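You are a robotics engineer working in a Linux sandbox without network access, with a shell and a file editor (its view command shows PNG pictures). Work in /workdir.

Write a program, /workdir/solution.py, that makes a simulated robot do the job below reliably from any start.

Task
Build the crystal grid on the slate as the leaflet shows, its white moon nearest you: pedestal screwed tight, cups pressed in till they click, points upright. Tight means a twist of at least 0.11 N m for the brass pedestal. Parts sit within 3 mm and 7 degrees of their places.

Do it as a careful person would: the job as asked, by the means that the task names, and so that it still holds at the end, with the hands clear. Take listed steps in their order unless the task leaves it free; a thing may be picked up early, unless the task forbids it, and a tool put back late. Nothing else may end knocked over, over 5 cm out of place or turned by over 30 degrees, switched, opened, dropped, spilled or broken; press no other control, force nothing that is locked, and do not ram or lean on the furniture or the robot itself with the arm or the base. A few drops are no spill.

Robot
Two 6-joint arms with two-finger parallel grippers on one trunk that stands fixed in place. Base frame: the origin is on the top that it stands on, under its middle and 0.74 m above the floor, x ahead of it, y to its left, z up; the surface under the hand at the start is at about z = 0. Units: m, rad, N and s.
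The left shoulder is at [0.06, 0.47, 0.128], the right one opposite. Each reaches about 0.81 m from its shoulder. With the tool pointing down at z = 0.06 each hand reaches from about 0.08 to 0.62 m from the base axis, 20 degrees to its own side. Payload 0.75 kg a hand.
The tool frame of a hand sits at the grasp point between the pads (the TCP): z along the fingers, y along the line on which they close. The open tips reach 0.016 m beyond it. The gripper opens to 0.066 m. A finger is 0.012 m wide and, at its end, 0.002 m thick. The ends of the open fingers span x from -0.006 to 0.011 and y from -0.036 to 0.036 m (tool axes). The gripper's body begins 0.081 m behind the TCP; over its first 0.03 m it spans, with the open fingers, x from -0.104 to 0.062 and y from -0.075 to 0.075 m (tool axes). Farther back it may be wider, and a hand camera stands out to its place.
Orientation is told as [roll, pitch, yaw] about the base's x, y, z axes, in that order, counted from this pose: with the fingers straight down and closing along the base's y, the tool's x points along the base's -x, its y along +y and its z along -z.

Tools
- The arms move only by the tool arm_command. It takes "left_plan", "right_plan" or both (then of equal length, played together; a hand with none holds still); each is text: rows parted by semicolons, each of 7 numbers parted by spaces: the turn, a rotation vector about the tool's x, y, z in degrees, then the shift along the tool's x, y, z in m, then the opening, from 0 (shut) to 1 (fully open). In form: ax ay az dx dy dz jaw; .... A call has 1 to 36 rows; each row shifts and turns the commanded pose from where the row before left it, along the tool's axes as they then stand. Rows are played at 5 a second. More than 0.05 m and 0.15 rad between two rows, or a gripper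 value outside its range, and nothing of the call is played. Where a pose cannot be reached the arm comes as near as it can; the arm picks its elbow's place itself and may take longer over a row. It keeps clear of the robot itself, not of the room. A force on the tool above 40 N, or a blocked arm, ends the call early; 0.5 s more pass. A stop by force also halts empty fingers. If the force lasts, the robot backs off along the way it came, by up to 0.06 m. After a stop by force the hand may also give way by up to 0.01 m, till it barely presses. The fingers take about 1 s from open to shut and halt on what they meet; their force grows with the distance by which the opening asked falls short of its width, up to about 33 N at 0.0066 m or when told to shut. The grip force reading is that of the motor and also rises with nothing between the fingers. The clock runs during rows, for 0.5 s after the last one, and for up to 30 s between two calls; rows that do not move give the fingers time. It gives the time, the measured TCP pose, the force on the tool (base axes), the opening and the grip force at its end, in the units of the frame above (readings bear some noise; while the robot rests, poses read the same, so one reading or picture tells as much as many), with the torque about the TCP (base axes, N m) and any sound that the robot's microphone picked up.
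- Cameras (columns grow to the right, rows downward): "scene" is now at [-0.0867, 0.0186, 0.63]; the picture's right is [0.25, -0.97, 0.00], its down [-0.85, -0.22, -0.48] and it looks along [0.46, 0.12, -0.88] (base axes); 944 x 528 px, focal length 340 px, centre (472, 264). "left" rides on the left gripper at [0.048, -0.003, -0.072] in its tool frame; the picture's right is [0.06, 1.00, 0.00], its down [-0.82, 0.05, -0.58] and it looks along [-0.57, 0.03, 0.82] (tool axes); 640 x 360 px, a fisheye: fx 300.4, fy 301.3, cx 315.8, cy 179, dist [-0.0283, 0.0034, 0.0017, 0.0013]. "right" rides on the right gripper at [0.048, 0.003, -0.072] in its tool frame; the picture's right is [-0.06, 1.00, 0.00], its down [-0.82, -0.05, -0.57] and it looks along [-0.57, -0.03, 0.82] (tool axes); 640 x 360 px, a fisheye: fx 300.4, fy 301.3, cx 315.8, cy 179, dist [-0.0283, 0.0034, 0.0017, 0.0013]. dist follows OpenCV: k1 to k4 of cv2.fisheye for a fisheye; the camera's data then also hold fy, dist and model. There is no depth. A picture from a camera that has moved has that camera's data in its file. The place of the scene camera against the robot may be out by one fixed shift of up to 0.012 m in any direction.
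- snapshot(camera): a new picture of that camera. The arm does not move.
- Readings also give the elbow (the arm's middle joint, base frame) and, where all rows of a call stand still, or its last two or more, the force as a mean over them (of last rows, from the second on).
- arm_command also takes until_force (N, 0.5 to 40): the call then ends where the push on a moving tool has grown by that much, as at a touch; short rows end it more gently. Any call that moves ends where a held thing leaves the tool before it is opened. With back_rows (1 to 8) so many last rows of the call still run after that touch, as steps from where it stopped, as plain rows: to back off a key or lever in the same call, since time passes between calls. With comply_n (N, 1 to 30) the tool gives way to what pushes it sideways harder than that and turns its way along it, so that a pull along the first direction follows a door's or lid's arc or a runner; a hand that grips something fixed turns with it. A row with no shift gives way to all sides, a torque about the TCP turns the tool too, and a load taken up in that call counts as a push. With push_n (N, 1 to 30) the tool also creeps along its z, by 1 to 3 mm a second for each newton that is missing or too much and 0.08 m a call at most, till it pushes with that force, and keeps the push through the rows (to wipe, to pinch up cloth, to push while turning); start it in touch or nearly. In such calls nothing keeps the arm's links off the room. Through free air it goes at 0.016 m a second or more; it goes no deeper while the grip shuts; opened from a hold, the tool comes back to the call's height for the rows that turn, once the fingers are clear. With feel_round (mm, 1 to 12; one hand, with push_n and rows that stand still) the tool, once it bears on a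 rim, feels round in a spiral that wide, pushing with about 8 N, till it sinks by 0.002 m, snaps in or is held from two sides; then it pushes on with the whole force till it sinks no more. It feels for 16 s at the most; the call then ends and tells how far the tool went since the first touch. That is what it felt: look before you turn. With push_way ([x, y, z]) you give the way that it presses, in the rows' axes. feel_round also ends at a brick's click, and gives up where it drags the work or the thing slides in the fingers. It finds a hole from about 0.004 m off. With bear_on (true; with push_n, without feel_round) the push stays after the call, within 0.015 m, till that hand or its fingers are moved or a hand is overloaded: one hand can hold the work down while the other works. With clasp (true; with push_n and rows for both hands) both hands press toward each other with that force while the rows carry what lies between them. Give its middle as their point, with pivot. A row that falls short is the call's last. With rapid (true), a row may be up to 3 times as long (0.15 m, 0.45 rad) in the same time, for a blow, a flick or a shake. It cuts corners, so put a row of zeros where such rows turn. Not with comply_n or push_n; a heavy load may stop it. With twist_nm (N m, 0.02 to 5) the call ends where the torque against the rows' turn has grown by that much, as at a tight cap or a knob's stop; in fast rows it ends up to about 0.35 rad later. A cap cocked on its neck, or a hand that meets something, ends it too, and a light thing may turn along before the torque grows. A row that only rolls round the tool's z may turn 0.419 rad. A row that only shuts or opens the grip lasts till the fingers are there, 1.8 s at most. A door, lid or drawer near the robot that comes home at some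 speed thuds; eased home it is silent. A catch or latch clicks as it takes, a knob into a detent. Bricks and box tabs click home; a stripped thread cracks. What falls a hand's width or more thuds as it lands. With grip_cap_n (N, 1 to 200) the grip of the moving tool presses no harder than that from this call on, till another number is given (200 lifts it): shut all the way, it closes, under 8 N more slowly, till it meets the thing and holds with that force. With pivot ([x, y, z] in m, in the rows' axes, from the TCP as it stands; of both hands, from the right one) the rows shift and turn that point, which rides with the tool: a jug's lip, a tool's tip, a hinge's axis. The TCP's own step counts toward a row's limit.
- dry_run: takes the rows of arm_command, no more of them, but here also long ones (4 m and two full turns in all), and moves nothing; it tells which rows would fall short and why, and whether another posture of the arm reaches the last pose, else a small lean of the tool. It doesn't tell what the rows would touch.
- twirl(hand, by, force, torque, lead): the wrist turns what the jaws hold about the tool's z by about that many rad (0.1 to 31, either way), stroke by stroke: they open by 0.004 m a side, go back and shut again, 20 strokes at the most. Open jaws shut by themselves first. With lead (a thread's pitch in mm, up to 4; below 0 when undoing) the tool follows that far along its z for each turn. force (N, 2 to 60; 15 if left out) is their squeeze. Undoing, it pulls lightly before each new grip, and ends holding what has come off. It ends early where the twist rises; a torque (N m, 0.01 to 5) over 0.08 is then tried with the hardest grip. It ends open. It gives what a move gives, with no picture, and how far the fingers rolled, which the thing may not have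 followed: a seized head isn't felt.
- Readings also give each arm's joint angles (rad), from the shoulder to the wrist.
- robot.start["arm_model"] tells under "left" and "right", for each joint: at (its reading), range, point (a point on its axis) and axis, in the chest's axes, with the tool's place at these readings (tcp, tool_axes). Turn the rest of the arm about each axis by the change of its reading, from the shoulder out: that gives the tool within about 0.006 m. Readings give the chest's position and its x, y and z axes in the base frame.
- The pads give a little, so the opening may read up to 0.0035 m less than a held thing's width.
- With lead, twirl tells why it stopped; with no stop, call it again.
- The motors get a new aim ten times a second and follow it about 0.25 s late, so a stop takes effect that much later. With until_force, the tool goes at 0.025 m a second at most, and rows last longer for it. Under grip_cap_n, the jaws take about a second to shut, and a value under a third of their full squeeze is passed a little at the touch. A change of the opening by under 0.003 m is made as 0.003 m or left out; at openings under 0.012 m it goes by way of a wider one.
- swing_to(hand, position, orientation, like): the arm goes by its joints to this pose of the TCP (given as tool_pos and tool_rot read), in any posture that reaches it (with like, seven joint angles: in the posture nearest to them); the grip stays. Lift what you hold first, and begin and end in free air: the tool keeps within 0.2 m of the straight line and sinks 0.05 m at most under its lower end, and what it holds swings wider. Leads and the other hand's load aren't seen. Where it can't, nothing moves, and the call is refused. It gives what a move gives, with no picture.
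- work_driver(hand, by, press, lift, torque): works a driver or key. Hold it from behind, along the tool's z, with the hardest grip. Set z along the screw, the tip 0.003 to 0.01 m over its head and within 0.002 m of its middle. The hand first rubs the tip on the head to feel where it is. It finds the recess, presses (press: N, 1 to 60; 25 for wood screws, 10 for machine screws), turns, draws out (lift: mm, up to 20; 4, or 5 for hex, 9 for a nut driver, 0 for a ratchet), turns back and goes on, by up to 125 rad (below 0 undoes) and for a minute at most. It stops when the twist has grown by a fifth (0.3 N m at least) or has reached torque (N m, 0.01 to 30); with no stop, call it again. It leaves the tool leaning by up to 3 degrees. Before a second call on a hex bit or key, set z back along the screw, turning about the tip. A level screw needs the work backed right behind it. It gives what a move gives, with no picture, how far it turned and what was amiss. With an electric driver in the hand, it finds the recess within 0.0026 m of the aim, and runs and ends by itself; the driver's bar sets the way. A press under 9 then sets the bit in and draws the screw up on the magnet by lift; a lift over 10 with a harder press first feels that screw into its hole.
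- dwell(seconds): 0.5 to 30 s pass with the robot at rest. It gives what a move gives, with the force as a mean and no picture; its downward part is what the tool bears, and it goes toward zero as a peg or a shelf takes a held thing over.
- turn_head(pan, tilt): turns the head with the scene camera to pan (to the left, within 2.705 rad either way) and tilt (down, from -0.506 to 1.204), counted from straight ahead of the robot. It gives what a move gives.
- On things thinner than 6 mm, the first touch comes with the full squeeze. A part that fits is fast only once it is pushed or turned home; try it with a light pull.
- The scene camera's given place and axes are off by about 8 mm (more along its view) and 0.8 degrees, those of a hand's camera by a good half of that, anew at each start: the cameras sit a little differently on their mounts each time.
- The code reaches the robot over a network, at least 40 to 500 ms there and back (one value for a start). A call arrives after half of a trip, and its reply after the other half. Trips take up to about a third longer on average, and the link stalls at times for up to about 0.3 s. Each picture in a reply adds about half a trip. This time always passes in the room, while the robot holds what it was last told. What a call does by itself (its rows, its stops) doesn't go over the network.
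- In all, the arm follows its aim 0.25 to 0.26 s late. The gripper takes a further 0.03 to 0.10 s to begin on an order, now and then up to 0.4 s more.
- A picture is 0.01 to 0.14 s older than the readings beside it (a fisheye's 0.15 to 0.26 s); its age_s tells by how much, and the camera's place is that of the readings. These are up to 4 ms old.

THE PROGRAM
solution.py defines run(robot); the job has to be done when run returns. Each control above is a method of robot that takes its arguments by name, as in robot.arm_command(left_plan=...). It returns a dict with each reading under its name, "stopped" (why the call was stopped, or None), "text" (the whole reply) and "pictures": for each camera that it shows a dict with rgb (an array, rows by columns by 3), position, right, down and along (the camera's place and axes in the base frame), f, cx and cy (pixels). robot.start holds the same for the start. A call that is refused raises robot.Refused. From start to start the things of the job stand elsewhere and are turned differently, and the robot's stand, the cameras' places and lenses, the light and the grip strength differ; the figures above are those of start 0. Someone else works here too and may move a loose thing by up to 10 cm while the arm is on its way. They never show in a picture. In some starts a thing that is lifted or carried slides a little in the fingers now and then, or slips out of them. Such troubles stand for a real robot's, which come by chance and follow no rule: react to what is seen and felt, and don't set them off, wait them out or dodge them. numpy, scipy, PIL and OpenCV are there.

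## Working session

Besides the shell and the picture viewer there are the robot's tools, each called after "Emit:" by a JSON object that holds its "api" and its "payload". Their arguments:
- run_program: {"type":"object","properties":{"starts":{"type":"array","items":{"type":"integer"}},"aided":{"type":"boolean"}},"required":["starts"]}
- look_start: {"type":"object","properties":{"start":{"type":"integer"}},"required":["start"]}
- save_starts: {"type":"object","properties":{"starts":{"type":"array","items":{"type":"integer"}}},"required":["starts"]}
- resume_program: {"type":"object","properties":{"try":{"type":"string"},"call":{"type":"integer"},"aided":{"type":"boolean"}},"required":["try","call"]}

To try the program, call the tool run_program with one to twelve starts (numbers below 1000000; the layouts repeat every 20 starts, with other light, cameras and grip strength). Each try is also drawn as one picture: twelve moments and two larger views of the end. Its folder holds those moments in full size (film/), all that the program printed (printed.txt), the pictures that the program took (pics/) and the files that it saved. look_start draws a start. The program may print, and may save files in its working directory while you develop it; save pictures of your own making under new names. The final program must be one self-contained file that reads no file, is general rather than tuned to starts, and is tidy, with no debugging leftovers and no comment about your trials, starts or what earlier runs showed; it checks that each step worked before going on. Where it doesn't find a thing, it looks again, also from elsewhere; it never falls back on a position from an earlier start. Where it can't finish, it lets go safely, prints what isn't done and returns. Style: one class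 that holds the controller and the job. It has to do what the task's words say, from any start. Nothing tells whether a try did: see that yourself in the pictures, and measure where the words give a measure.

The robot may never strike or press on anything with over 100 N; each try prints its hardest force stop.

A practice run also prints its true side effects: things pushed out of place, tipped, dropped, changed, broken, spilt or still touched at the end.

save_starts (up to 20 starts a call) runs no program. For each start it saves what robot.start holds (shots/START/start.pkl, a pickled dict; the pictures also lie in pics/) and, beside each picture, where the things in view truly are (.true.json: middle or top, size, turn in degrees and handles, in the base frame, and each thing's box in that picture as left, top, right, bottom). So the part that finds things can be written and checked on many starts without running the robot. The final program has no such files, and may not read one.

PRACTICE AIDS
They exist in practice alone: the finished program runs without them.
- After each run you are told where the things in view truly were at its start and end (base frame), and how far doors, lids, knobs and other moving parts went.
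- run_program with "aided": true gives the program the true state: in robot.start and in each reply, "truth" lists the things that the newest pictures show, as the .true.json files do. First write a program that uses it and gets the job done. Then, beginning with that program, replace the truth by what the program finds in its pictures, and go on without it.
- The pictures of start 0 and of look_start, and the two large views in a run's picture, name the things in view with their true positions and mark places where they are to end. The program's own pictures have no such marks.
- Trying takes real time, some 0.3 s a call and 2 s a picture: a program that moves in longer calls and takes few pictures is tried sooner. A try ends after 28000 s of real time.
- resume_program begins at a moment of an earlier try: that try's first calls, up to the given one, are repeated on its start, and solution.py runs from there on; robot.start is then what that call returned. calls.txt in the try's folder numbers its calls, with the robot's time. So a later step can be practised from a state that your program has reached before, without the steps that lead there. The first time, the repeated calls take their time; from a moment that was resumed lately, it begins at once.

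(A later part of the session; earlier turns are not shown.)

```bash
cd /workdir && cat src/10_geom.py src/20_const.py src/30_fun.py
```

```text
"""Builds the crystal grid on the slate, as the leaflet shows it.

Each arm first learns its errors from the slate's golden pattern. The head finds the parts by their
colours; the hands then measure each part by its edges: where it stands, how it lies in the fingers
and how it sits in the end. A part that has fallen over is turned upright by passing it from one
hand to the other.
"""

import itertools
from types import SimpleNamespace

import cv2
import numpy as np
from numpy.linalg import inv, norm
from scipy.optimize import linear_sum_assignment
from scipy.spatial import cKDTree
from scipy.spatial.transform import Rotation

MM = 0.001
DEG = np.pi / 180
AHEAD, LEFT, UP = np.eye(3)

# The robot.
SIDE = {"left": 1, "right": -1}
FINGERS_DOWN = np.diag([-1.0, 1.0, -1.0, 1.0])
FULL_OPENING = 66 * MM
FINGER_TIPS = 16 * MM
PADS = np.array([1.5, 0, 8]) * MM
REAL_JOINTS = [0, 1, 3, 4, 5, 6]
JOINT_STIFFNESS = np.array([43.0, 265.0, 227.0, 78.0, 37.0, 10.4])
SHOULDER_BACK = 0.47
FISHEYE_CENTRE_SHIFT = np.array([1.25, 0.8])
# How far an arm's foot (6), its last five joints and its camera's seat (6) may be off.
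ARM_DOUBT = np.array([0.03, 0.03, 0.02, 0.015, 0.015, 0.03, 0.02, 0.02, 0.06, 0.06, 0.06,
                      0.005, 0.005, 0.005, 0.008, 0.008, 0.008])

# The slate: its frame lies in the middle of its top, with x pointing away from the moon.
SLATE_RADIUS = 140 * MM
TABLE_LEVEL, MAT_LEVEL = -25 * MM, -16 * MM
SPOKES = np.array([[np.cos(a), np.sin(a), 0.0] for a in np.arange(12) * 30 * DEG])
SOCKETS = 62 * MM * SPOKES[0::2]
HOLES = 108 * MM * SPOKES[1::2]
MOON = -105 * MM * AHEAD + np.vstack([radius * MM * SPOKES for radius in (7, 14, 22)])
GOLD_CIRCLES = np.array([(0, 0, radius * MM) for radius in (61.75, 123.8, 133.8)]
                        + [(x, y, radius * MM) for x, y, _ in SOCKETS for radius in (61.75, 14.2)]
                        + [(x, y, 7.7 * MM) for x, y, _ in HOLES])

# Each colour's range of hue, saturation and brightness, with the slate's grey as the unit.
COLOURS = {"brass": [(33, 44), (0.6, 1.1), (0.4, 2.2)],
           "pink": [(-30, 8), (0.3, 0.58), (1.05, 3.0)],
           "white": [(-999, 999), (-0.19, 0.19), (1.22, 3.0)],
           "red": [(-3, 15), (0.5, 0.95), (0.7, 2.2)],
           "orange": [(15, 30), (0.6, 1.0), (1.0, 2.9)],
           "yellow": [(40, 52), (0.55, 1.0), (1.25, 2.9)],
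           "green": [(85, 147), (0.25, 0.75), (0.5, 2.1)],
           "teal": [(150, 200), (0.28, 0.8), (0.5, 2.1)],
           "blue": [(215, 255), (0.28, 0.85), (0.5, 2.1)],
           "purple": [(258, 305), (0.27, 0.75), (0.45, 2.1)]}

# Seeing.
FAINT_EDGE = 0.008
GOOD_LIKENESS = 0.42
FAIR_LIKENESS = 0.3

# Poses of the left hand; the right one takes their mirror images.
PARKING = np.array([0.34, 0.36, 0.22])
# x, y, z, yaw and lean about x and y over the slate.
CALIBRATION_POSES = [(0.0, 0.08, 0.09, -1.5, 0.25, 0.2), (-0.06, 0.03, 0.07, -0.7, -0.25, -0.2),
                     (-0.04, -0.03, 0.08, 0.5, -0.15, 0.1), (0.03, 0.0, 0.08, 0.0, 0.0, 0.3),
                     (-0.04, 0.04, 0.07, 0.1, 0.25, -0.15), (0.04, 0.05, 0.09, -1.9, -0.25, 0.1),
                     (-0.06, 0.2, 0.13, -1.0, 0.15, -0.1), (0.05, 0.22, 0.14, -1.7, -0.1, 0.0)]
LOOKOUTS = [(0.1, 0.3), (0.05, 0.12), (-0.1, 0.1), (-0.25, 0.16), (-0.08, 0.28)]
MEETING = np.array([-0.02, 0.0, 0.15])


# ---------------------------------------------------------------- poses and kinematics

def pose(shift=(0, 0, 0), turn=(0, 0, 0)):
    """A 4x4 pose from a shift and a rotation vector."""
    result = np.eye(4)
    result[:3, :3] = cv2.Rodrigues(np.array(turn, float))[0]
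    result[:3, 3] = shift
    return result


def apply(frame, points):
    return np.asarray(points) @ frame[:3, :3].T + frame[:3, 3]


def gap(to, start):
    """The shift and the turn, in the outer axes, that lead from one pose to another."""
    turn = Rotation.from_matrix(to[:3, :3] @ start[:3, :3].T).as_rotvec()
    return np.r_[to[:3, 3] - start[:3, 3], turn]


def nudge(start, step):
    """The pose shifted by step[:3] and turned in place by step[3:]; undoes gap."""
    result = pose(start[:3, 3] + step[:3], step[3:])
    result[:3, :3] = result[:3, :3] @ start[:3, :3]
    return result


def raised(frame, height):
    return pose(UP * height) @ frame


def drawn_back(tool, distance, aside=0.0):
    return tool @ pose((0, aside, -distance))


def grid(step, *reaches):
    """Evenly spaced points that reach so far to either side along x, y and z."""
    counts = np.round(np.divide(reaches, step)).astype(int)
    return step * (np.argwhere(np.ones(2 * counts + 1)) - counts)


def disc(radius, level):
    """Points on the top and down the side of a round slab."""
    points = grid(2 * MM, radius, radius, 6 * MM) + UP * (level - 6 * MM)
    depth = np.minimum(radius - norm(points[:, :2], axis=1), level + MM - points[:, 2])
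    return points[(depth >= 0) & (depth < 2 * MM)]


def hand_pose(position, yaw=0.0, lean=(0.0, 0.0)):
    """The tool pointing down with its camera facing along yaw, leant about x and y."""
    return pose(position, (*lean, 0)) @ pose(turn=UP * yaw) @ FINGERS_DOWN


def yaw_of(frame):
    return np.arctan2(-frame[0, 1], frame[1, 1])


def tilt_of(frame):
    return np.arccos(np.clip(frame[2, 2], -1, 1))


def wrap(angle, period=2 * np.pi):
    return (angle + period / 2) % period - period / 2


def unit(vectors):
    return vectors / (norm(vectors, axis=-1, keepdims=True) + 1e-12)


def slopes(function, size, step=1e-6):
    """A function's value at zero and its Jacobian there."""
    value = function(np.zeros(size))
    return value, np.array([function(e * step) - value for e in np.eye(size)]).T / step


def forward(chain, angles):
    """The tool's pose in the base frame at these joint angles, and its Jacobian."""
    frame, axes, points = np.eye(4), [], []
    for axis, point, angle in zip(chain.axes, chain.points, angles - chain.angles):
        axes.append(frame[:3, :3] @ axis)
        points.append(apply(frame, point))
        link = pose(turn=axis * angle)
        link[:3, 3] = point - link[:3, :3] @ point
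        frame = frame @ link
    tool = frame @ chain.tool
    return tool, np.hstack([np.cross(axes, tool[:3, 3] - points), axes]).T


def inverse(chain, tool, angles):
    """The joint angles near the given ones that put the tool at a pose, or None."""
    for _ in range(40):
        reached, jacobian = forward(chain, angles)
        miss = gap(tool, reached)
        if norm(miss) < 1e-6:
            return angles
        step = np.linalg.solve(jacobian.T @ jacobian + 1e-6 * np.eye(6), jacobian.T @ miss)
        angles = angles + step * min(1.0, 0.4 / np.abs(step).max())
    return None


# ---------------------------------------------------------------- cameras

def lens_factor(view, angle):
    return np.polyval([*view.bend[::-1], 1.0], angle ** 2)


def to_pixels(view, points):
    """Where points of the world show in a view."""
    local = (np.asarray(points) - view.pose[:3, 3]) @ view.pose[:3, :3]
    if view.bend is None:
        return local[..., :2] / local[..., 2:] * view.focal + view.centre
    off_axis = norm(local[..., :2], axis=-1, keepdims=True) + 1e-12
    angle = np.arctan2(off_axis, local[..., 2:])
    return local[..., :2] * angle * lens_factor(view, angle) / off_axis * view.focal + view.centre


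def to_rays(view, pixels):
    """Unit rays through pixels, in the camera's axes."""
    flat = (pixels - view.centre) / view.focal
    radius = norm(flat, axis=-1, keepdims=True) + 1e-12
    angle = np.arctan(radius)
    if view.bend is not None:
        for _ in range(6):
            angle = radius / lens_factor(view, angle)
    return np.concatenate([flat * np.sin(angle) / radius, np.cos(angle)], axis=-1)


def sample(image, pixels):
    """An image's values at a 1-D or 2-D array of pixel positions; 0 outside of it."""
    grid = np.asarray(pixels, np.float32)
    if grid.ndim == 2:
        return sample(image, grid[None])[0]
    return cv2.remap(image, grid[..., 0], grid[..., 1], cv2.INTER_LINEAR)


def on_plane(camera, rays):
    """Where rays of a camera meet the plane z = 0."""
    ways = rays @ camera[:3, :3].T
    return camera[:2, 3] - ways[..., :2] * camera[2, 3] / np.minimum(ways[..., 2:], -1e-3)


# ---------------------------------------------------------------- seeing the slate

def gold_lines(view):
    """Rays to the middles of thin golden lines, and to a pixel across and along them."""
    red, green, blue = cv2.split(view.rgb)
    gold = blur(red + 0.5 * green - 0.7 * blue, 0.7 if view.bend is None else 1.2)
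    dx, dy, dxx, dyy, dxy = (cv2.Sobel(gold, cv2.CV_32F, i, j) / (8 if i + j == 1 else 4)
                             for i, j in ((1, 0), (0, 1), (2, 0), (0, 2), (1, 1)))
    spread = np.hypot((dxx - dyy) / 2, dxy)
    across, along = (dxx + dyy) / 2 - spread, (dxx + dyy) / 2 + spread
    angle = 0.5 * np.arctan2(-2 * dxy, dyy - dxx)
    offset = -(dx * np.cos(angle) + dy * np.sin(angle)) / np.minimum(across, -1e-6)
    crest = ((np.abs(offset) < 0.55) & (np.abs(along) < -0.45 * across)
             & (-across > 0.03 * (blur(green, 3) + 15))
             & (blur(red - blue, 1) > blur(red - blue, 4) + 1))
    crest[:3] = crest[-3:] = crest[:, :3] = crest[:, -3:] = False
    normals = np.c_[np.cos(angle[crest]), np.sin(angle[crest])]
    pixels = np.argwhere(crest)[:, ::-1] + normals * offset[crest][:, None]
    return to_rays(view, np.stack([pixels, pixels + normals, pixels + normals[:, ::-1] * (1, -1)]))


def blur(image, sigma):
    return cv2.GaussianBlur(image, (0, 0), sigma)


def search_slate(camera, lines, reach, turns):
    """Poses of the camera over the slate, best first, found by sliding its pattern around."""
    cell = 2 * MM
    inner, outer = int(SLATE_RADIUS / cell), int((SLATE_RADIUS + reach) / cell)
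    cells = np.round(on_plane(camera, lines[0]) / cell).astype(int)
    cells = cells[(np.abs(cells) <= outer).all(axis=1)] + outer
    seen = np.zeros((2 * outer + 1,) * 2, np.float32)
    seen[cells[:, 1], cells[:, 0]] = 1
    seen, found = blur(seen, 1), []
    for turn in turns:
        drawn = np.zeros((2 * inner + 1,) * 2, np.float32)
        middles = GOLD_CIRCLES[:, :2] @ pose(turn=UP * turn)[:2, :2].T / cell + inner
        for middle, radius in zip(middles, GOLD_CIRCLES[:, 2] / cell):
            cv2.circle(drawn, np.round(middle * 16).astype(int), int(radius * 16), 1, shift=4)
        match = cv2.matchTemplate(seen, blur(drawn, 0.7) - blur(drawn, 3), cv2.TM_CCORR)
        _, score, _, corner = cv2.minMaxLoc(match)
        shift = (np.array(corner) + inner - outer) * cell
        found.append((score, inv(pose((*shift, 0), UP * turn)) @ camera))
    return [camera for _, camera in sorted(found, key=lambda item: -item[0])]


def fit_slate(camera, lines):
    """Refines a camera's pose over the slate; also gives how many line pixels agree."""
    agreeing = 0
    for slack in (8, 5, 3, 2, 1.5, 1, 0.6, 0.4, 0.3):
        near = norm(on_plane(camera, lines[0]), axis=1) < SLATE_RADIUS + 5 * MM
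        spot, beside, ahead = on_plane(camera, lines[:, near])
        tangent = unit(ahead - spot)
        pixel = np.abs(((beside - spot) * tangent[:, ::-1] * (1, -1)).sum(axis=1)) + 1e-9
        spokes = spot[:, None] - GOLD_CIRCLES[:, :2]
        length = np.hypot(spokes[..., 0], spokes[..., 1])
        askew = np.abs(np.einsum("pcx,px->pc", spokes, tangent)) / length
        cost = np.abs(length - GOLD_CIRCLES[:, 2]) + 0.05 * np.maximum(askew - 0.25, 0)
        miss = cost.min(axis=1) / pixel
        keep = miss < 4 * slack
        if keep.sum() < 30:
            return camera, 0
        circles, rays = GOLD_CIRCLES[cost.argmin(axis=1)[keep]], lines[0, near][keep]
        weight = 1 / (1 + (miss[keep] / slack) ** 2) / pixel[keep]
        value, jacobian = slopes(lambda step: weight * (
            norm(on_plane(nudge(camera, step), rays) - circles[:, :2], axis=1) - circles[:, 2]), 6)
        damping = np.diag([3e4] * 3 + [3e3] * 3) * slack ** 2
        camera = nudge(camera, -np.linalg.solve(jacobian.T @ jacobian + damping, jacobian.T @ value))
        agreeing = int((miss < 0.7).sum())
    return camera, agreeing


def find_slate(view, expected, reach, turns):
    """The slate's pose in the world as a view shows it, and how many line pixels agree."""
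    lines = gold_lines(view)
    guesses = [inv(expected) @ view.pose]
    if reach:
        guesses = search_slate(guesses[0], lines, reach, turns)[:2]
    camera, agreeing = max((fit_slate(guess, lines) for guess in guesses), key=lambda fit: fit[1])
    if reach:
        camera, agreeing = fit_slate(camera, lines)
    return view.pose @ inv(camera), agreeing


def given_pose(picture):
    axes = np.transpose([picture["right"], picture["down"], picture["along"]])
    return pose(picture["position"], Rotation.from_matrix(axes).as_rotvec())


def make_view(picture, camera, **facts):
    """A picture together with its lens and the camera's true pose."""
    rgb, bend = picture["rgb"].astype(np.float32), picture.get("dist")
    centre = np.array([picture["cx"], picture["cy"]])
    return SimpleNamespace(rgb=rgb, contrast=contrast_of(rgb), pose=camera, bend=bend,
                           focal=np.array([picture["f"], picture.get("fy", picture["f"])]),
                           centre=centre - 0.5 if bend is None else centre + FISHEYE_CENTRE_SHIFT,
                           **facts)


def slate_grey(view):
    """The colour in which a view shows the bare slate."""
    points = np.vstack([radius * MM * SPOKES for radius in (30, 40, 88, 95, 117)])
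    return np.median(sample(view.rgb, to_pixels(view, points))[in_sight(view, points)], axis=0)
```

```bash
cd /workdir && cat src/35_see.py src/40_hand.py
```

```text
# ---------------------------------------------------------------- seeing the parts

def make_shape(name, profile, sides=48, rolls=False, **measures):
    """The edges of a solid with so many sides around a profile of (radius, height) in mm."""
    profile = np.array(profile, float)
    radius, height = profile.max(axis=0)
    body = cv2.fillPoly(np.zeros((256, 128), np.uint8), [np.round(4 * profile).astype(int)], 1)
    line = np.vstack([np.linspace(a, b, int(norm(b - a) / 2) + 2)[:-1]
                      for a, b in zip(profile, profile[1:])] + [profile[-1]])
    turn = np.arange(49) * 2 * np.pi / 48
    stretch = np.cos(np.pi / sides) / np.cos(turn % (2 * np.pi / sides) - np.pi / sides)
    ring = np.c_[stretch * np.cos(turn), stretch * np.sin(turn), 0 * turn]
    mesh = (line[:, None, :1] * ring + (line[:, None, 1:] - height / 2) * UP) * MM
    faces = unit(np.cross(mesh[1:, 1:] - mesh[:-1, :-1], mesh[1:, :-1] - mesh[:-1, 1:]))
    level = mesh[1:-1, :-1], mesh[1:-1, 1:], faces[:-1], faces[1:]
    upright = mesh[:-1, :-1], mesh[1:, :-1], faces, np.roll(faces, 1, axis=1)
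    starts, ends, near, far = (np.vstack([a.reshape(-1, 3), b.reshape(-1, 3)])
                               for a, b in zip(level, upright))
    return SimpleNamespace(middles=(starts + ends) / 2, spans=ends - starts, faces=np.array([near, far]),
                           sharp=(near * far).sum(axis=1) < np.cos(25 * DEG), body=cv2.erode(body, None),
                           skin=np.random.default_rng(0).permutation(mesh[:, :-1].reshape(-1, 3)),
                           name=name, sides=sides, rolls=rolls, radius=radius * MM, height=height * MM,
                           **{key: np.multiply(value, MM) for key, value in measures.items()})


def in_sight(view, points):
    """Which points lie within a view and clear of its own fingers."""
    pixels = to_pixels(view, points)
    seen = ((pixels > 2) & (pixels < np.array(view.rgb.shape[1::-1]) - 3)).all(axis=-1)
    seen &= unit(points - view.pose[:3, 3]) @ view.pose[:3, 2] > np.cos(62 * DEG)
    if view.tool is None:
        return seen
    eye, local = (apply(inv(view.tool), p) / MM for p in (view.pose[:3, 3], points))
    at_tips = eye + (local - eye) * (FINGER_TIPS / MM - eye[2]) / np.maximum(local[..., 2:] - eye[2], 1)
    ahead, aside = at_tips[..., 0], np.abs(at_tips[..., 1]) - view.width / MM / 2
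    return seen & ~((aside > np.maximum(-0.36 * ahead - 2, -1)) & (ahead < np.maximum(12 - 0.6 * aside, -18))
                    & (np.abs(local[..., 1]) > view.width / MM / 2 - 1))


def outline(view, shape, where):
    """The edges that a part shows in a view: their middles, ways across and lengths."""
    rays = unit(apply(inv(where), view.pose[:3, 3]) - shape.middles)
    near, far = (shape.faces * rays).sum(axis=2) > 0
    drawn = (near != far) | (shape.sharp & near)
    middles, spans, rays = shape.middles[drawn], shape.spans[drawn], rays[drawn]
    along = np.where(shape.sharp[drawn, None], spans, np.cross(rays, shape.faces[:, drawn].sum(axis=0)))
    across = unit(np.cross(along, rays))
    lengths = np.abs((np.cross(across, rays) * spans).sum(axis=1))
    path = middles[:, None] + rays[:, None] * np.geomspace(1.5, 50, 16)[:, None] * MM
    in_body = np.stack([norm(path[..., :2], axis=2), path[..., 2] + shape.height / 2], axis=2) * 4 / MM
    clear = ~sample(shape.body, in_body).any(axis=1) | (shape.sides == 6)
    middles, across = apply(where, middles), across @ where[:3, :3].T
    return middles[clear], across[clear], lengths[clear]


def edge_strength(view, points, across):
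    """How sharply a view's colour changes at points: across an edge, and in all."""
    pixels = to_pixels(view, points)
    along = np.cross(across, points - view.pose[:3, 3])
    y, x = np.moveaxis(unit(to_pixels(view, points + MM * along) - pixels), -1, 0)
    xx, xy, yy = np.moveaxis(sample(view.contrast, pixels), -1, 0)
    return np.sqrt(np.abs(xx * x * x - 2 * xy * x * y + yy * y * y)), np.sqrt(xx + yy)


def likeness(views, shape, where, shifts=np.zeros((1, 3))):
    """For each shift of a part, the share of its edges that the views bear out."""
    agreeing, expected = 0, 0
    for view in views:
        middles, across, lengths = outline(view, shape, where)
        crossing, total = edge_strength(view, middles + shifts[:, None], across)
        seen = lengths * in_sight(view, middles)
        agreeing += (crossing / (total + 1e-6)) ** 16 * total / (total + FAINT_EDGE) @ seen
        expected += seen.sum() + 0.2 * (lengths - seen).sum()
    return agreeing / expected


def fit_part(views, shape, where, doubt):
    """Draws a part's outline onto the edges in the views; doubt is the covariance of its pose."""
    start, steps = where, np.linspace(-1, 1, 41)
    for slack in np.array([1.2, 1.0, 0.8, 0.6, 0.5, 0.4, 0.3, 0.3]) * MM:
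        stiffness, pull = inv(doubt), inv(doubt) @ gap(start, where)
        for view in views:
            middles, across, lengths = outline(view, shape, where)
            coarseness = max(1.0, norm(where[:3, 3] - view.pose[:3, 3]) / 0.1)
            offsets = steps * 3 * slack * coarseness
            strength = edge_strength(view, middles + offsets[:, None, None] * across, across)[0]
            before, here, after = strength[:-2], strength[1:-1], strength[2:]
            peaks = (here > before) & (here >= after)
            merit = peaks * here ** 2 / (here ** 2 + (4 * FAINT_EDGE) ** 2) / (1 + 9 * steps[1:-1, None] ** 2)
            best = merit.argmax(axis=0), np.arange(len(middles))
            bulge = np.maximum(2 * here - before - after, 1e-9)
            miss = offsets[1:-1][best[0]] + ((after - before) / bulge / 2)[best] * np.diff(offsets)[0]
            weight = merit[best] ** 2 * lengths * in_sight(view, middles) / (0.5 * coarseness) ** 2 / MM ** 3
            jacobian = np.c_[across, np.cross(middles - where[:3, 3], across)]
            stiffness = stiffness + jacobian.T * weight @ jacobian
            pull = pull + jacobian.T * weight @ miss
        where = nudge(where, np.linalg.solve(stiffness, pull))
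    return where


def spread(shifts, turns, axes=np.eye(4)):
    """A pose's covariance from its doubt in mm along and in degrees about a frame's axes."""
    root = np.kron(np.eye(2), axes[:3, :3]) * np.r_[np.full(3, MM) * shifts, np.full(3, DEG) * turns]
    return root @ root.T


def contrast_of(rgb):
    """The products xx, xy and yy of a picture's relative slopes in brightness and hue."""
    dx, dy = (cv2.Sobel(blur(rgb, 0.9), cv2.CV_32F, i, 1 - i) / 8 / (blur(rgb, 6) + 12) for i in (1, 0))
    dx, dy = (2.5 * slope - 1.5 * slope.mean(axis=2, keepdims=True) for slope in (dx, dy))
    return np.dstack([(a * b).mean(axis=2) for a, b in ((dx, dx), (dx, dy), (dy, dy))])


def colour_match(view, colour):
    """How well each pixel of a view has a colour, from 0 to 1."""
    low, high = np.float32(COLOURS[colour]).T
    off = cv2.cvtColor(cv2.medianBlur(view.rgb, 5) / view.grey, cv2.COLOR_RGB2HSV) - (low + high) / 2
    off[..., 0] = wrap(off[..., 0], 360)
    return 1 / (1 + ((2 * off / (high - low)) ** 12).sum(axis=2))


def cover(views, shape, where, shifts=np.zeros((1, 3))):
    """For each shift of a part, the mean of the views' tint within its outline."""
    tints = []
    for view in views:
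        points = apply(where, 0.9 * shape.skin)
        cell = view.focal * shape.radius / 4 / norm(where[:3, 3] - view.pose[:3, 3])
        cells = np.round(to_pixels(view, points) / cell) @ (1, 1000)
        points = points[np.unique(cells, return_index=True)[1]]
        tints.append(sample(view.tint, to_pixels(view, points + shifts[:, None])))
    return np.hstack(tints).mean(axis=1)


def best_shifts(measure, views, shape, poses, shifts, count):
    """Gives each pose the shift that a measure rates best, and keeps so many of the best."""
    scores = np.array([measure(views, shape, where, shifts) for where in poses])
    ranking = np.argsort(-scores.max(axis=1))[:count]
    return [pose(shifts[scores[index].argmax()]) @ poses[index] for index in ranking]


def search_part(views, shape, poses, shifts, doubt, count=2):
    """The pose, near one of these, whose edges the views bear out best, and its likeness."""
    fits = [fit_part(views, shape, where, doubt)
            for where in best_shifts(likeness, views, shape, poses, shifts, count)]
    return max(((where, likeness(views, shape, where)[0]) for where in fits), key=lambda fit: fit[1])


def spins(shape, where):
    """The pose turned about the part's axis in the ways that look different."""
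    return [where @ pose(turn=UP * angle * DEG) for angle in np.arange(0, 360 / shape.sides, 7.5)]


def search_fallen_part(views, shape, position):
    """The pose and the likeness of a part that lies in any way near a position."""
    ways = [(0, 0)] if shape.rolls else [
        (tilt, heading) for tilt in np.arange(0, 181, 15) * DEG
        for heading in np.linspace(0, 2 * np.pi, int(22 * np.sin(tilt)) + 1, endpoint=False)]
    turns = [pose(turn=UP * heading) @ pose(turn=AHEAD * tilt) for tilt, heading in ways]
    rough, = best_shifts(cover, views, shape, [pose(position) @ turn for turn in turns[::8]],
                         grid(5 * MM, 25 * MM, 25 * MM, 30 * MM), 1)
    poses = best_shifts(cover, views, shape, [pose(rough[:3, 3]) @ turn for turn in turns],
                        grid(3 * MM, 9 * MM, 9 * MM, 9 * MM), 40)
    poses = [spun for where in poses for spun in spins(shape, where)[::2]]
    return search_part(views, shape, poses, grid(1.3 * MM, 4 * MM, 4 * MM, 4 * MM), spread(3, 8), 10)


def from_above(view, image, level):
    """A level grid of points over the table, and the values that an image of a view has there."""
    points = (grid(2 * MM, 0.36, 0.52, 0) + UP * level).reshape(361, -1, 3)
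    return points, sample(image, to_pixels(view, points))


def find_blobs(view, shape):
    """The places, best first, where a view's tint shows a patch as large as a part."""
    points, tint = from_above(view, view.tint, shape.stored)
    patches = blur(tint, shape.radius / MM / 3) - blur(tint, shape.radius / MM * 1.5)
    peaks = (patches == cv2.dilate(patches, np.ones((11, 11)))) & (patches > 0.2)
    return points[peaks][np.argsort(-patches[peaks])[:8]]


def find_leaflet(view):
    """Points of the sheet that leans behind the slate; none where there is no such sheet."""
    points, white = from_above(view, colour_match(view, "white"), TABLE_LEVEL)
    paper = points[(white > 0.5) & (points[..., 0] > SLATE_RADIUS)]
    if len(paper) < 2000:
        return np.zeros((0, 3))
    foot = paper[paper[:, 0] < np.percentile(paper[:, 0], 20)]
    right, left = np.percentile(foot[:, 1], [1, 99])
    sheet = grid(8 * MM, 0, (left - right) / 2 + 0.02, 0.15) + UP * 0.15
    return apply(pose((np.percentile(foot[:, 0], 2), (left + right) / 2, TABLE_LEVEL), LEFT * 0.45), sheet)


def ball_profile(radius):
    return [(radius * np.sin(a), radius - radius * np.cos(a)) for a in np.linspace(0, np.pi, 37)]


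# In mm. top and waist: where the pads take a part along and across its axis, counted from its
# middle, and its width there. rack: the level on which it waits. stored and seated: the level of
# its middle there and on the slate. entry: how far it goes down into its seat.
PEDESTAL = make_shape("pedestal", [(0, 0), (14, 0), (14, 11.5), (8, 16), (8, 37), (16.8, 43),
                                   (16.8, 55), (14, 55), (14, 46), (0, 46)],
                      top=(16, 34), waist=(-2, 16), rack=-16, stored=11, seated=27.5, entry=10, sunk=5.5)
CUP = make_shape("cup", [(0, 0), (4, 0), (4, 10), (11.85, 10), (11.85, 24), (9.5, 24), (9.5, 18), (0, 18)],
                 top=(8.5, 24), waist=(5, 24), rack=-3, stored=-0.7, seated=2, entry=10, sunk=4.5)
POINT = make_shape("point", [(0, 0), (11.55, 0), (11.55, 42), (1.2, 56), (0, 56)], sides=6,
                   top=(4, 20), waist=(-18, 20), rack=-3, stored=13.5, seated=16.5, entry=11.5, sunk=3.5)
BALL = make_shape("ball", ball_profile(14.6), rolls=True,
                  top=(-1, 30), waist=(0, 30), rack=-9, stored=4.5, seated=25.6, entry=3, sunk=2)
AMETHYST = make_shape("amethyst", ball_profile(21.9), rolls=True,
                      top=(-3, 44), waist=(0, 44), rack=-9, stored=10.5, seated=72, entry=5, sunk=2)

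# The leaflet's steps: the kind of part, its colours and their places.
STEPS = [(PEDESTAL, ["brass"], [0 * UP]),
         (CUP, ["brass"] * 6, HOLES),
         (POINT, ["pink", "white"] * 3, SOCKETS),
         (BALL, ["yellow", "orange", "red", "blue", "teal", "green"], HOLES),
         (AMETHYST, ["purple"], [0 * UP])]


class Setback(Exception):
    """A step did not work out."""


# ---------------------------------------------------------------- the hand

def hand_balls(opening):
    """Balls (x, y, z, radius) that fill the gripper, in the tool's frame."""
    balls = [(x, y, -96, 20) for x in range(-90, 51, 20) for y in range(-60, 61, 20)]
    balls += [(52, y, -82, 22) for y in (-10, 10)]
    for back in np.r_[1:20:3, 24:97:6]:
        radius = 1.2 + 0.12 * max(back - 10, 0)
        balls += [(x, side * (opening / MM / 2 + radius), FINGER_TIPS / MM - back, radius)
                  for x in np.linspace(-5, 5 + 0.25 * back, 5) for side in (-1, 1)]
    return np.array(balls) * MM


def crowding(gaps):
    """What it costs to come as near to things as that."""
    return 0.01 * (np.maximum(4 - gaps / MM, 0) ** 2).sum()


def pitch_of(held):
    """The angle between the fingers and the axis of a part that they hold."""
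    return tilt_of(FINGERS_DOWN @ held)


def ways_to_hold(shape, pitches, depths=(0,)):
    """Poses of a part in the tool's frame that have it squarely between the pads."""
    rolls = np.arange(0, 360, 30 if shape is POINT else 15) * DEG
    return [pose(PADS + UP * depth, LEFT * pitch) @ FINGERS_DOWN
            @ pose(-UP * (shape.top if abs(pitch) < 45 * DEG else shape.waist)[0], UP * roll)
            for pitch, roll, depth in itertools.product(pitches, rolls, depths)]


def awkwardness(shape, held):
    """What it costs to hold a part so: askew, by two edges, or with the very tips."""
    askew = np.interp(pitch_of(held) / DEG, (0, 20, 40, 70, 85, 110), (0, 0.5, 5, 5, 1.5, 0.7))
    by_edges = shape is POINT and np.sin(3 * np.arctan2(held[1, 0], held[1, 1])) ** 2
    along = (shape.top if pitch_of(held) < 45 * DEG else shape.waist)[0]
    return askew * (not shape.rolls) + by_edges + 0.25 * norm(apply(held, UP * along) - PADS) / MM


def tools_at(position, point=PADS):
    """Tool poses, turned and leant in many ways, that have a point of theirs at a position."""
    return [hand_pose(position, yaw * DEG) @ pose(turn=LEFT * lean * DEG) @ pose(-point)
            for yaw in range(0, 360, 15) for lean in range(-36, 37, 6)]
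```

```bash
cd /workdir && cat dev/build.sh dev/res.sh dev/hook.py dev/full.py dev/ed.py dev/t.py; ls dev runs | head -100
```

```text
#!/bin/bash
# usage: build.sh [experiment file]
cd /workdir
cat src/*.py dev/hook.py > dev/sol.py
if [ -n "$1" ]; then cat dev/sol.py $1 > solution.py; else cat src/*.py | grep -v '#DBG' > solution.py; fi
python3 -c "import solution"
#!/bin/bash
# res.sh run call [extra experiment file]
cd /workdir; (echo "RESUME = ('$1', $2)"; echo "def experiment(j): j.work()"; [ -n "$3" ] && cat $3) > dev/res.py; dev/build.sh dev/res.py

import pickle, time, traceback, io, builtins
np.set_printoptions(precision=1, suppress=True, linewidth=200)
U = np.array([1e3] * 3 + [180 / np.pi] * 3)
RESUME = None
_dbg = []
def print(*a, **k):
    line = ' '.join(map(str, a)); _dbg.append(line)
    if any(w in line for w in ('The ', 'Traceback', 'STUDY', 'Not done', 'DROP')): builtins.print(line[-400:] if 'Trace' in line else line[:130])
SHAPES = {s.name: s for s, _, _ in STEPS}
def dumps(x):
    f = io.BytesIO()
    class P(pickle.Pickler):
        def persistent_id(self, o): return o.name if isinstance(o, SimpleNamespace) and hasattr(o, 'skin') else None
    P(f).dump(x); return f.getvalue()
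def loads(b):
    class P(pickle.Unpickler):
        def persistent_load(self, n): return SHAPES[n]
    return P(io.BytesIO(b)).load()
class Dev(CrystalGrid):
    def __init__(self, robot):
        self.log = []; self.views = []
        if RESUME is None: return super().__init__(robot)
        self.restore(*RESUME); self.robot = robot; self.readings.update(robot.start)
    def restore(self, run, call, D=None):
        D = D or pickle.load(open(f'/workdir/runs/{run}/log.pkl', 'rb')); self.log = D['log'][:call]; self.views = []
        CrystalGrid.__init__(self, SimpleNamespace(start=pickle.load(open('/workdir/shots/0/start.pkl', 'rb'))))
        for e in self.log: self.readings.update(e['o'])
        old = loads(D['log'][call]['before'] if call < len(D['log']) and 'before' in D['log'][call] else D['last'] if 'last' in D else self.log[-1]['state'])
        for n, a in self.arms.items(): old['arms'][n] = SimpleNamespace(**{**vars(a), **vars(old['arms'][n])})
        for p, q in zip(old.get('parts', []), self.parts): vars(p).update({**vars(q), **vars(p)})
        vars(self).update(old); vars(self).update(D.get('big', {}))
    def call(self, control, **k):
        before = dumps(self.state())
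        o = super().call(control, **k)
        self.log.append(dict(control=control, k=k, o={a: b for a, b in o.items() if a != 'pictures'}, before=before))
        ex = [l for l in o['text'].split('\n') if not l.startswith(('left_', 'right_', 'chest', 'clock', 'head pan', 'taken', 'left joints', 'right joints'))]
        if ex or o.get('stopped'): print('  [%d]' % len(self.log), control, ex)
        return o
    def state(self): return {a: b for a, b in vars(self).items() if a not in ('robot', 'log', 'views', 'readings', 'fixtures', 'leaflet')}
    def look(self, arm=None):
        v = super().look(arm)
        self.views.append(dict(call=len(self.log), name=arm.name if arm else 'scene',
            png=cv2.imencode('.png', v.rgb.astype(np.uint8))[1], **{a: b for a, b in vars(v).items() if np.size(b) < 1000}))
        return v
    def say(self, t, arm, g):
        r, n = self.readings, arm.name
        print('%4d %5.0fs' % (len(self.log), r['clock']), t, gap(self.tool(arm), g) * U, 'F', r[n + '_force'], r[n + '_ft_torque'][2], 'w %.1f' % (self.width(arm) * 1e3), r[n + '_grasp_force'])
    def tag(self, **k):
        if self.views: self.views[-1].update(k, part=getattr(self, 'now', None))
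    def truth(self, name): return [t for t in self.readings.get('truth', []) if name in t['name']]
    def save(self): pickle.dump(dict(log=self.log, views=self.views, last=dumps(self.state()), big=dict(fixtures=self.fixtures, leaflet=self.leaflet)), open('log.pkl', 'wb'))
def run(robot):
    job = Dev(robot)
    try: experiment(job)
    except BaseException: print(traceback.format_exc())
    finally:
        job.save(); open('dbg.txt', 'w').write('\n'.join(_dbg) + '\n')
def experiment(j): j.build()
def sub(p,*pairs):
    p='/workdir/'+p; s=open(p).read()
    for a,b in pairs:
        assert s.count(a)==1,(s.count(a),a)
        s=s.replace(a,b)
    open(p,'w').write(s)
def fun(p,name,text):
    """replace a function/method by new text"""
    import re
    p='/workdir/'+p; s=open(p).read()
    m=re.search(r'^( *)def '+name+r'\(',s,re.M); n=len(m.group(1))
    e=re.compile(r'\n+ {0,%d}[^ \n]'%n).search(s,m.end())
    e=e.start() if e else len(s.rstrip('\n'))
    open(p,'w').write(s[:m.start()]+text.strip('\n')+s[e:] if text else s[:m.start()].rstrip('\n')+s[e:])
import sys,pickle; sys.path.insert(0,'/workdir/dev')
from sol import *
import sol
from mont import mont
np.set_printoptions(precision=2,suppress=True,linewidth=200)
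U=np.array([1e3]*3+[180/np.pi]*3)
def load(run):
    D=pickle.load(open(f'/workdir/runs/{run}/log.pkl','rb')); V=[]
    for d in D['views']: V.append(View(**d))
    return D['log'],V
class View(SimpleNamespace):
    def __getattr__(s,k):
        if k=='rgb': s.rgb=cv2.imdecode(s.png,1).astype(np.float32); return s.rgb
        if k=='contrast': s.contrast=contrast_of(s.rgb); return s.contrast
        raise AttributeError(k)
def zoom(v,p,half,n=400,pts=(),gain=1.4,text=''):
    a=unit(np.array(p)-v.pose[:3,3]); r=unit(np.cross(a,v.pose[:3,1]*(1 if v.bend is not None else -1))); d=np.cross(a,r); g=np.linspace(-half,half,n)
    P=p+g[None,:,None]*r+g[:,None,None]*d; uv=to_pixels(v,P).astype(np.float32)
    im=np.clip(cv2.remap(v.rgb,uv[...,0],uv[...,1],cv2.INTER_CUBIC)*gain,0,255).astype(np.uint8)[...,::-1].copy()
    for Q,c in pts:
        w=np.array(Q).reshape(-1,3)-v.pose[:3,3]; w=w/(w@a)[:,None]*norm(p-v.pose[:3,3])
        for x,y in zip(w@r,w@d): cv2.circle(im,(int((x/half+1)/2*(n-1)*16),int((y/half+1)/2*(n-1)*16)),14,c,-1,cv2.LINE_AA,4)
    cv2.putText(im,text,(2,11),0,0.38,(0,255,255),1)
    return im
def show(ims,cols): cv2.imwrite('/workdir/dev/m1.jpg',mont(ims,cols))
def side(v,p,hw,z0,z1,k=8,gain=1.4):
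    a=unit((np.array(p)-v.pose[:3,3])*[1,1,0]); r=np.cross(a,UP)
    P=np.array(p)+np.arange(-hw,hw,1/k)[None,:,None]*MM*r+np.arange(z1,z0,-1/k)[:,None,None]*MM*UP; uv=to_pixels(v,P).astype(np.float32)
    im=np.clip(cv2.remap(v.rgb,uv[...,0],uv[...,1],cv2.INTER_CUBIC)*gain,0,255).astype(np.uint8)[...,::-1].copy()
    im[::3,::5*k]=(0,255,0); im[::5*k,::3]=(0,255,0); im[z1*k,:]=255; im[:,hw*k]=255
    return im

W = lambda x, y, z: np.array([x - 0.218, y + 0.0005, z - 0.025])
def over(v,shape,where,half=0.03,n=300,text='',gain=1.4):
    m=outline(v,shape,where)[0]; s=in_sight(v,m)
    return zoom(v,where[:3,3],half,n,[(m[s],(0,255,0)),(m[~s],(0,0,255))],gain,text)

from builtins import print
sol.print=print
np.set_printoptions(precision=1)
def job(run,call):
    j=Dev.__new__(Dev); j.restore(run,call); return j
dev:
a1.py
a2.py
a3.py
a4.py
a4b.py
a5.py
a6.py
b1.py
b10.py
b11.py
b12.py
b2.py
b3.py
b4.py
b5.py
b6.py
b7.py
b8.py
b9.py
base0.py
build.sh
c1.py
c10.py
c2.py
c3.py
c4.py
c5.py
c6.py
c7.py
c8.py
c9.py
cal0.pkl
cal1.pkl
cal2.pkl
calb0.pkl
calb1.pkl
calb2.pkl
col.pkl
d1.py
d2.py
e1.py
e2.py
e3.py
e4.py
e5.py
e6.py
e7.py
e8.py
e9.py
ed.py
full.py
hook.py
m1.jpg
m2.jpg
mont.py
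res.py
res.sh
sol.py
src_v1
t.py
v0.py

runs:
002_start0
003_start0
003_start1
003_start2
004_start3
005_start1
006_start1
007_start1
008_start1
009_start1
010_start1
011_start1
012_start1
013_start0
013_start2
013_start4
014_start0
014_start1
014_start11
014_start16
014_start2
014_start3
014_start4
014_start5
014_start6
014_start7
014_start8
014_start9
015_start9
016_start0
017_start0
```

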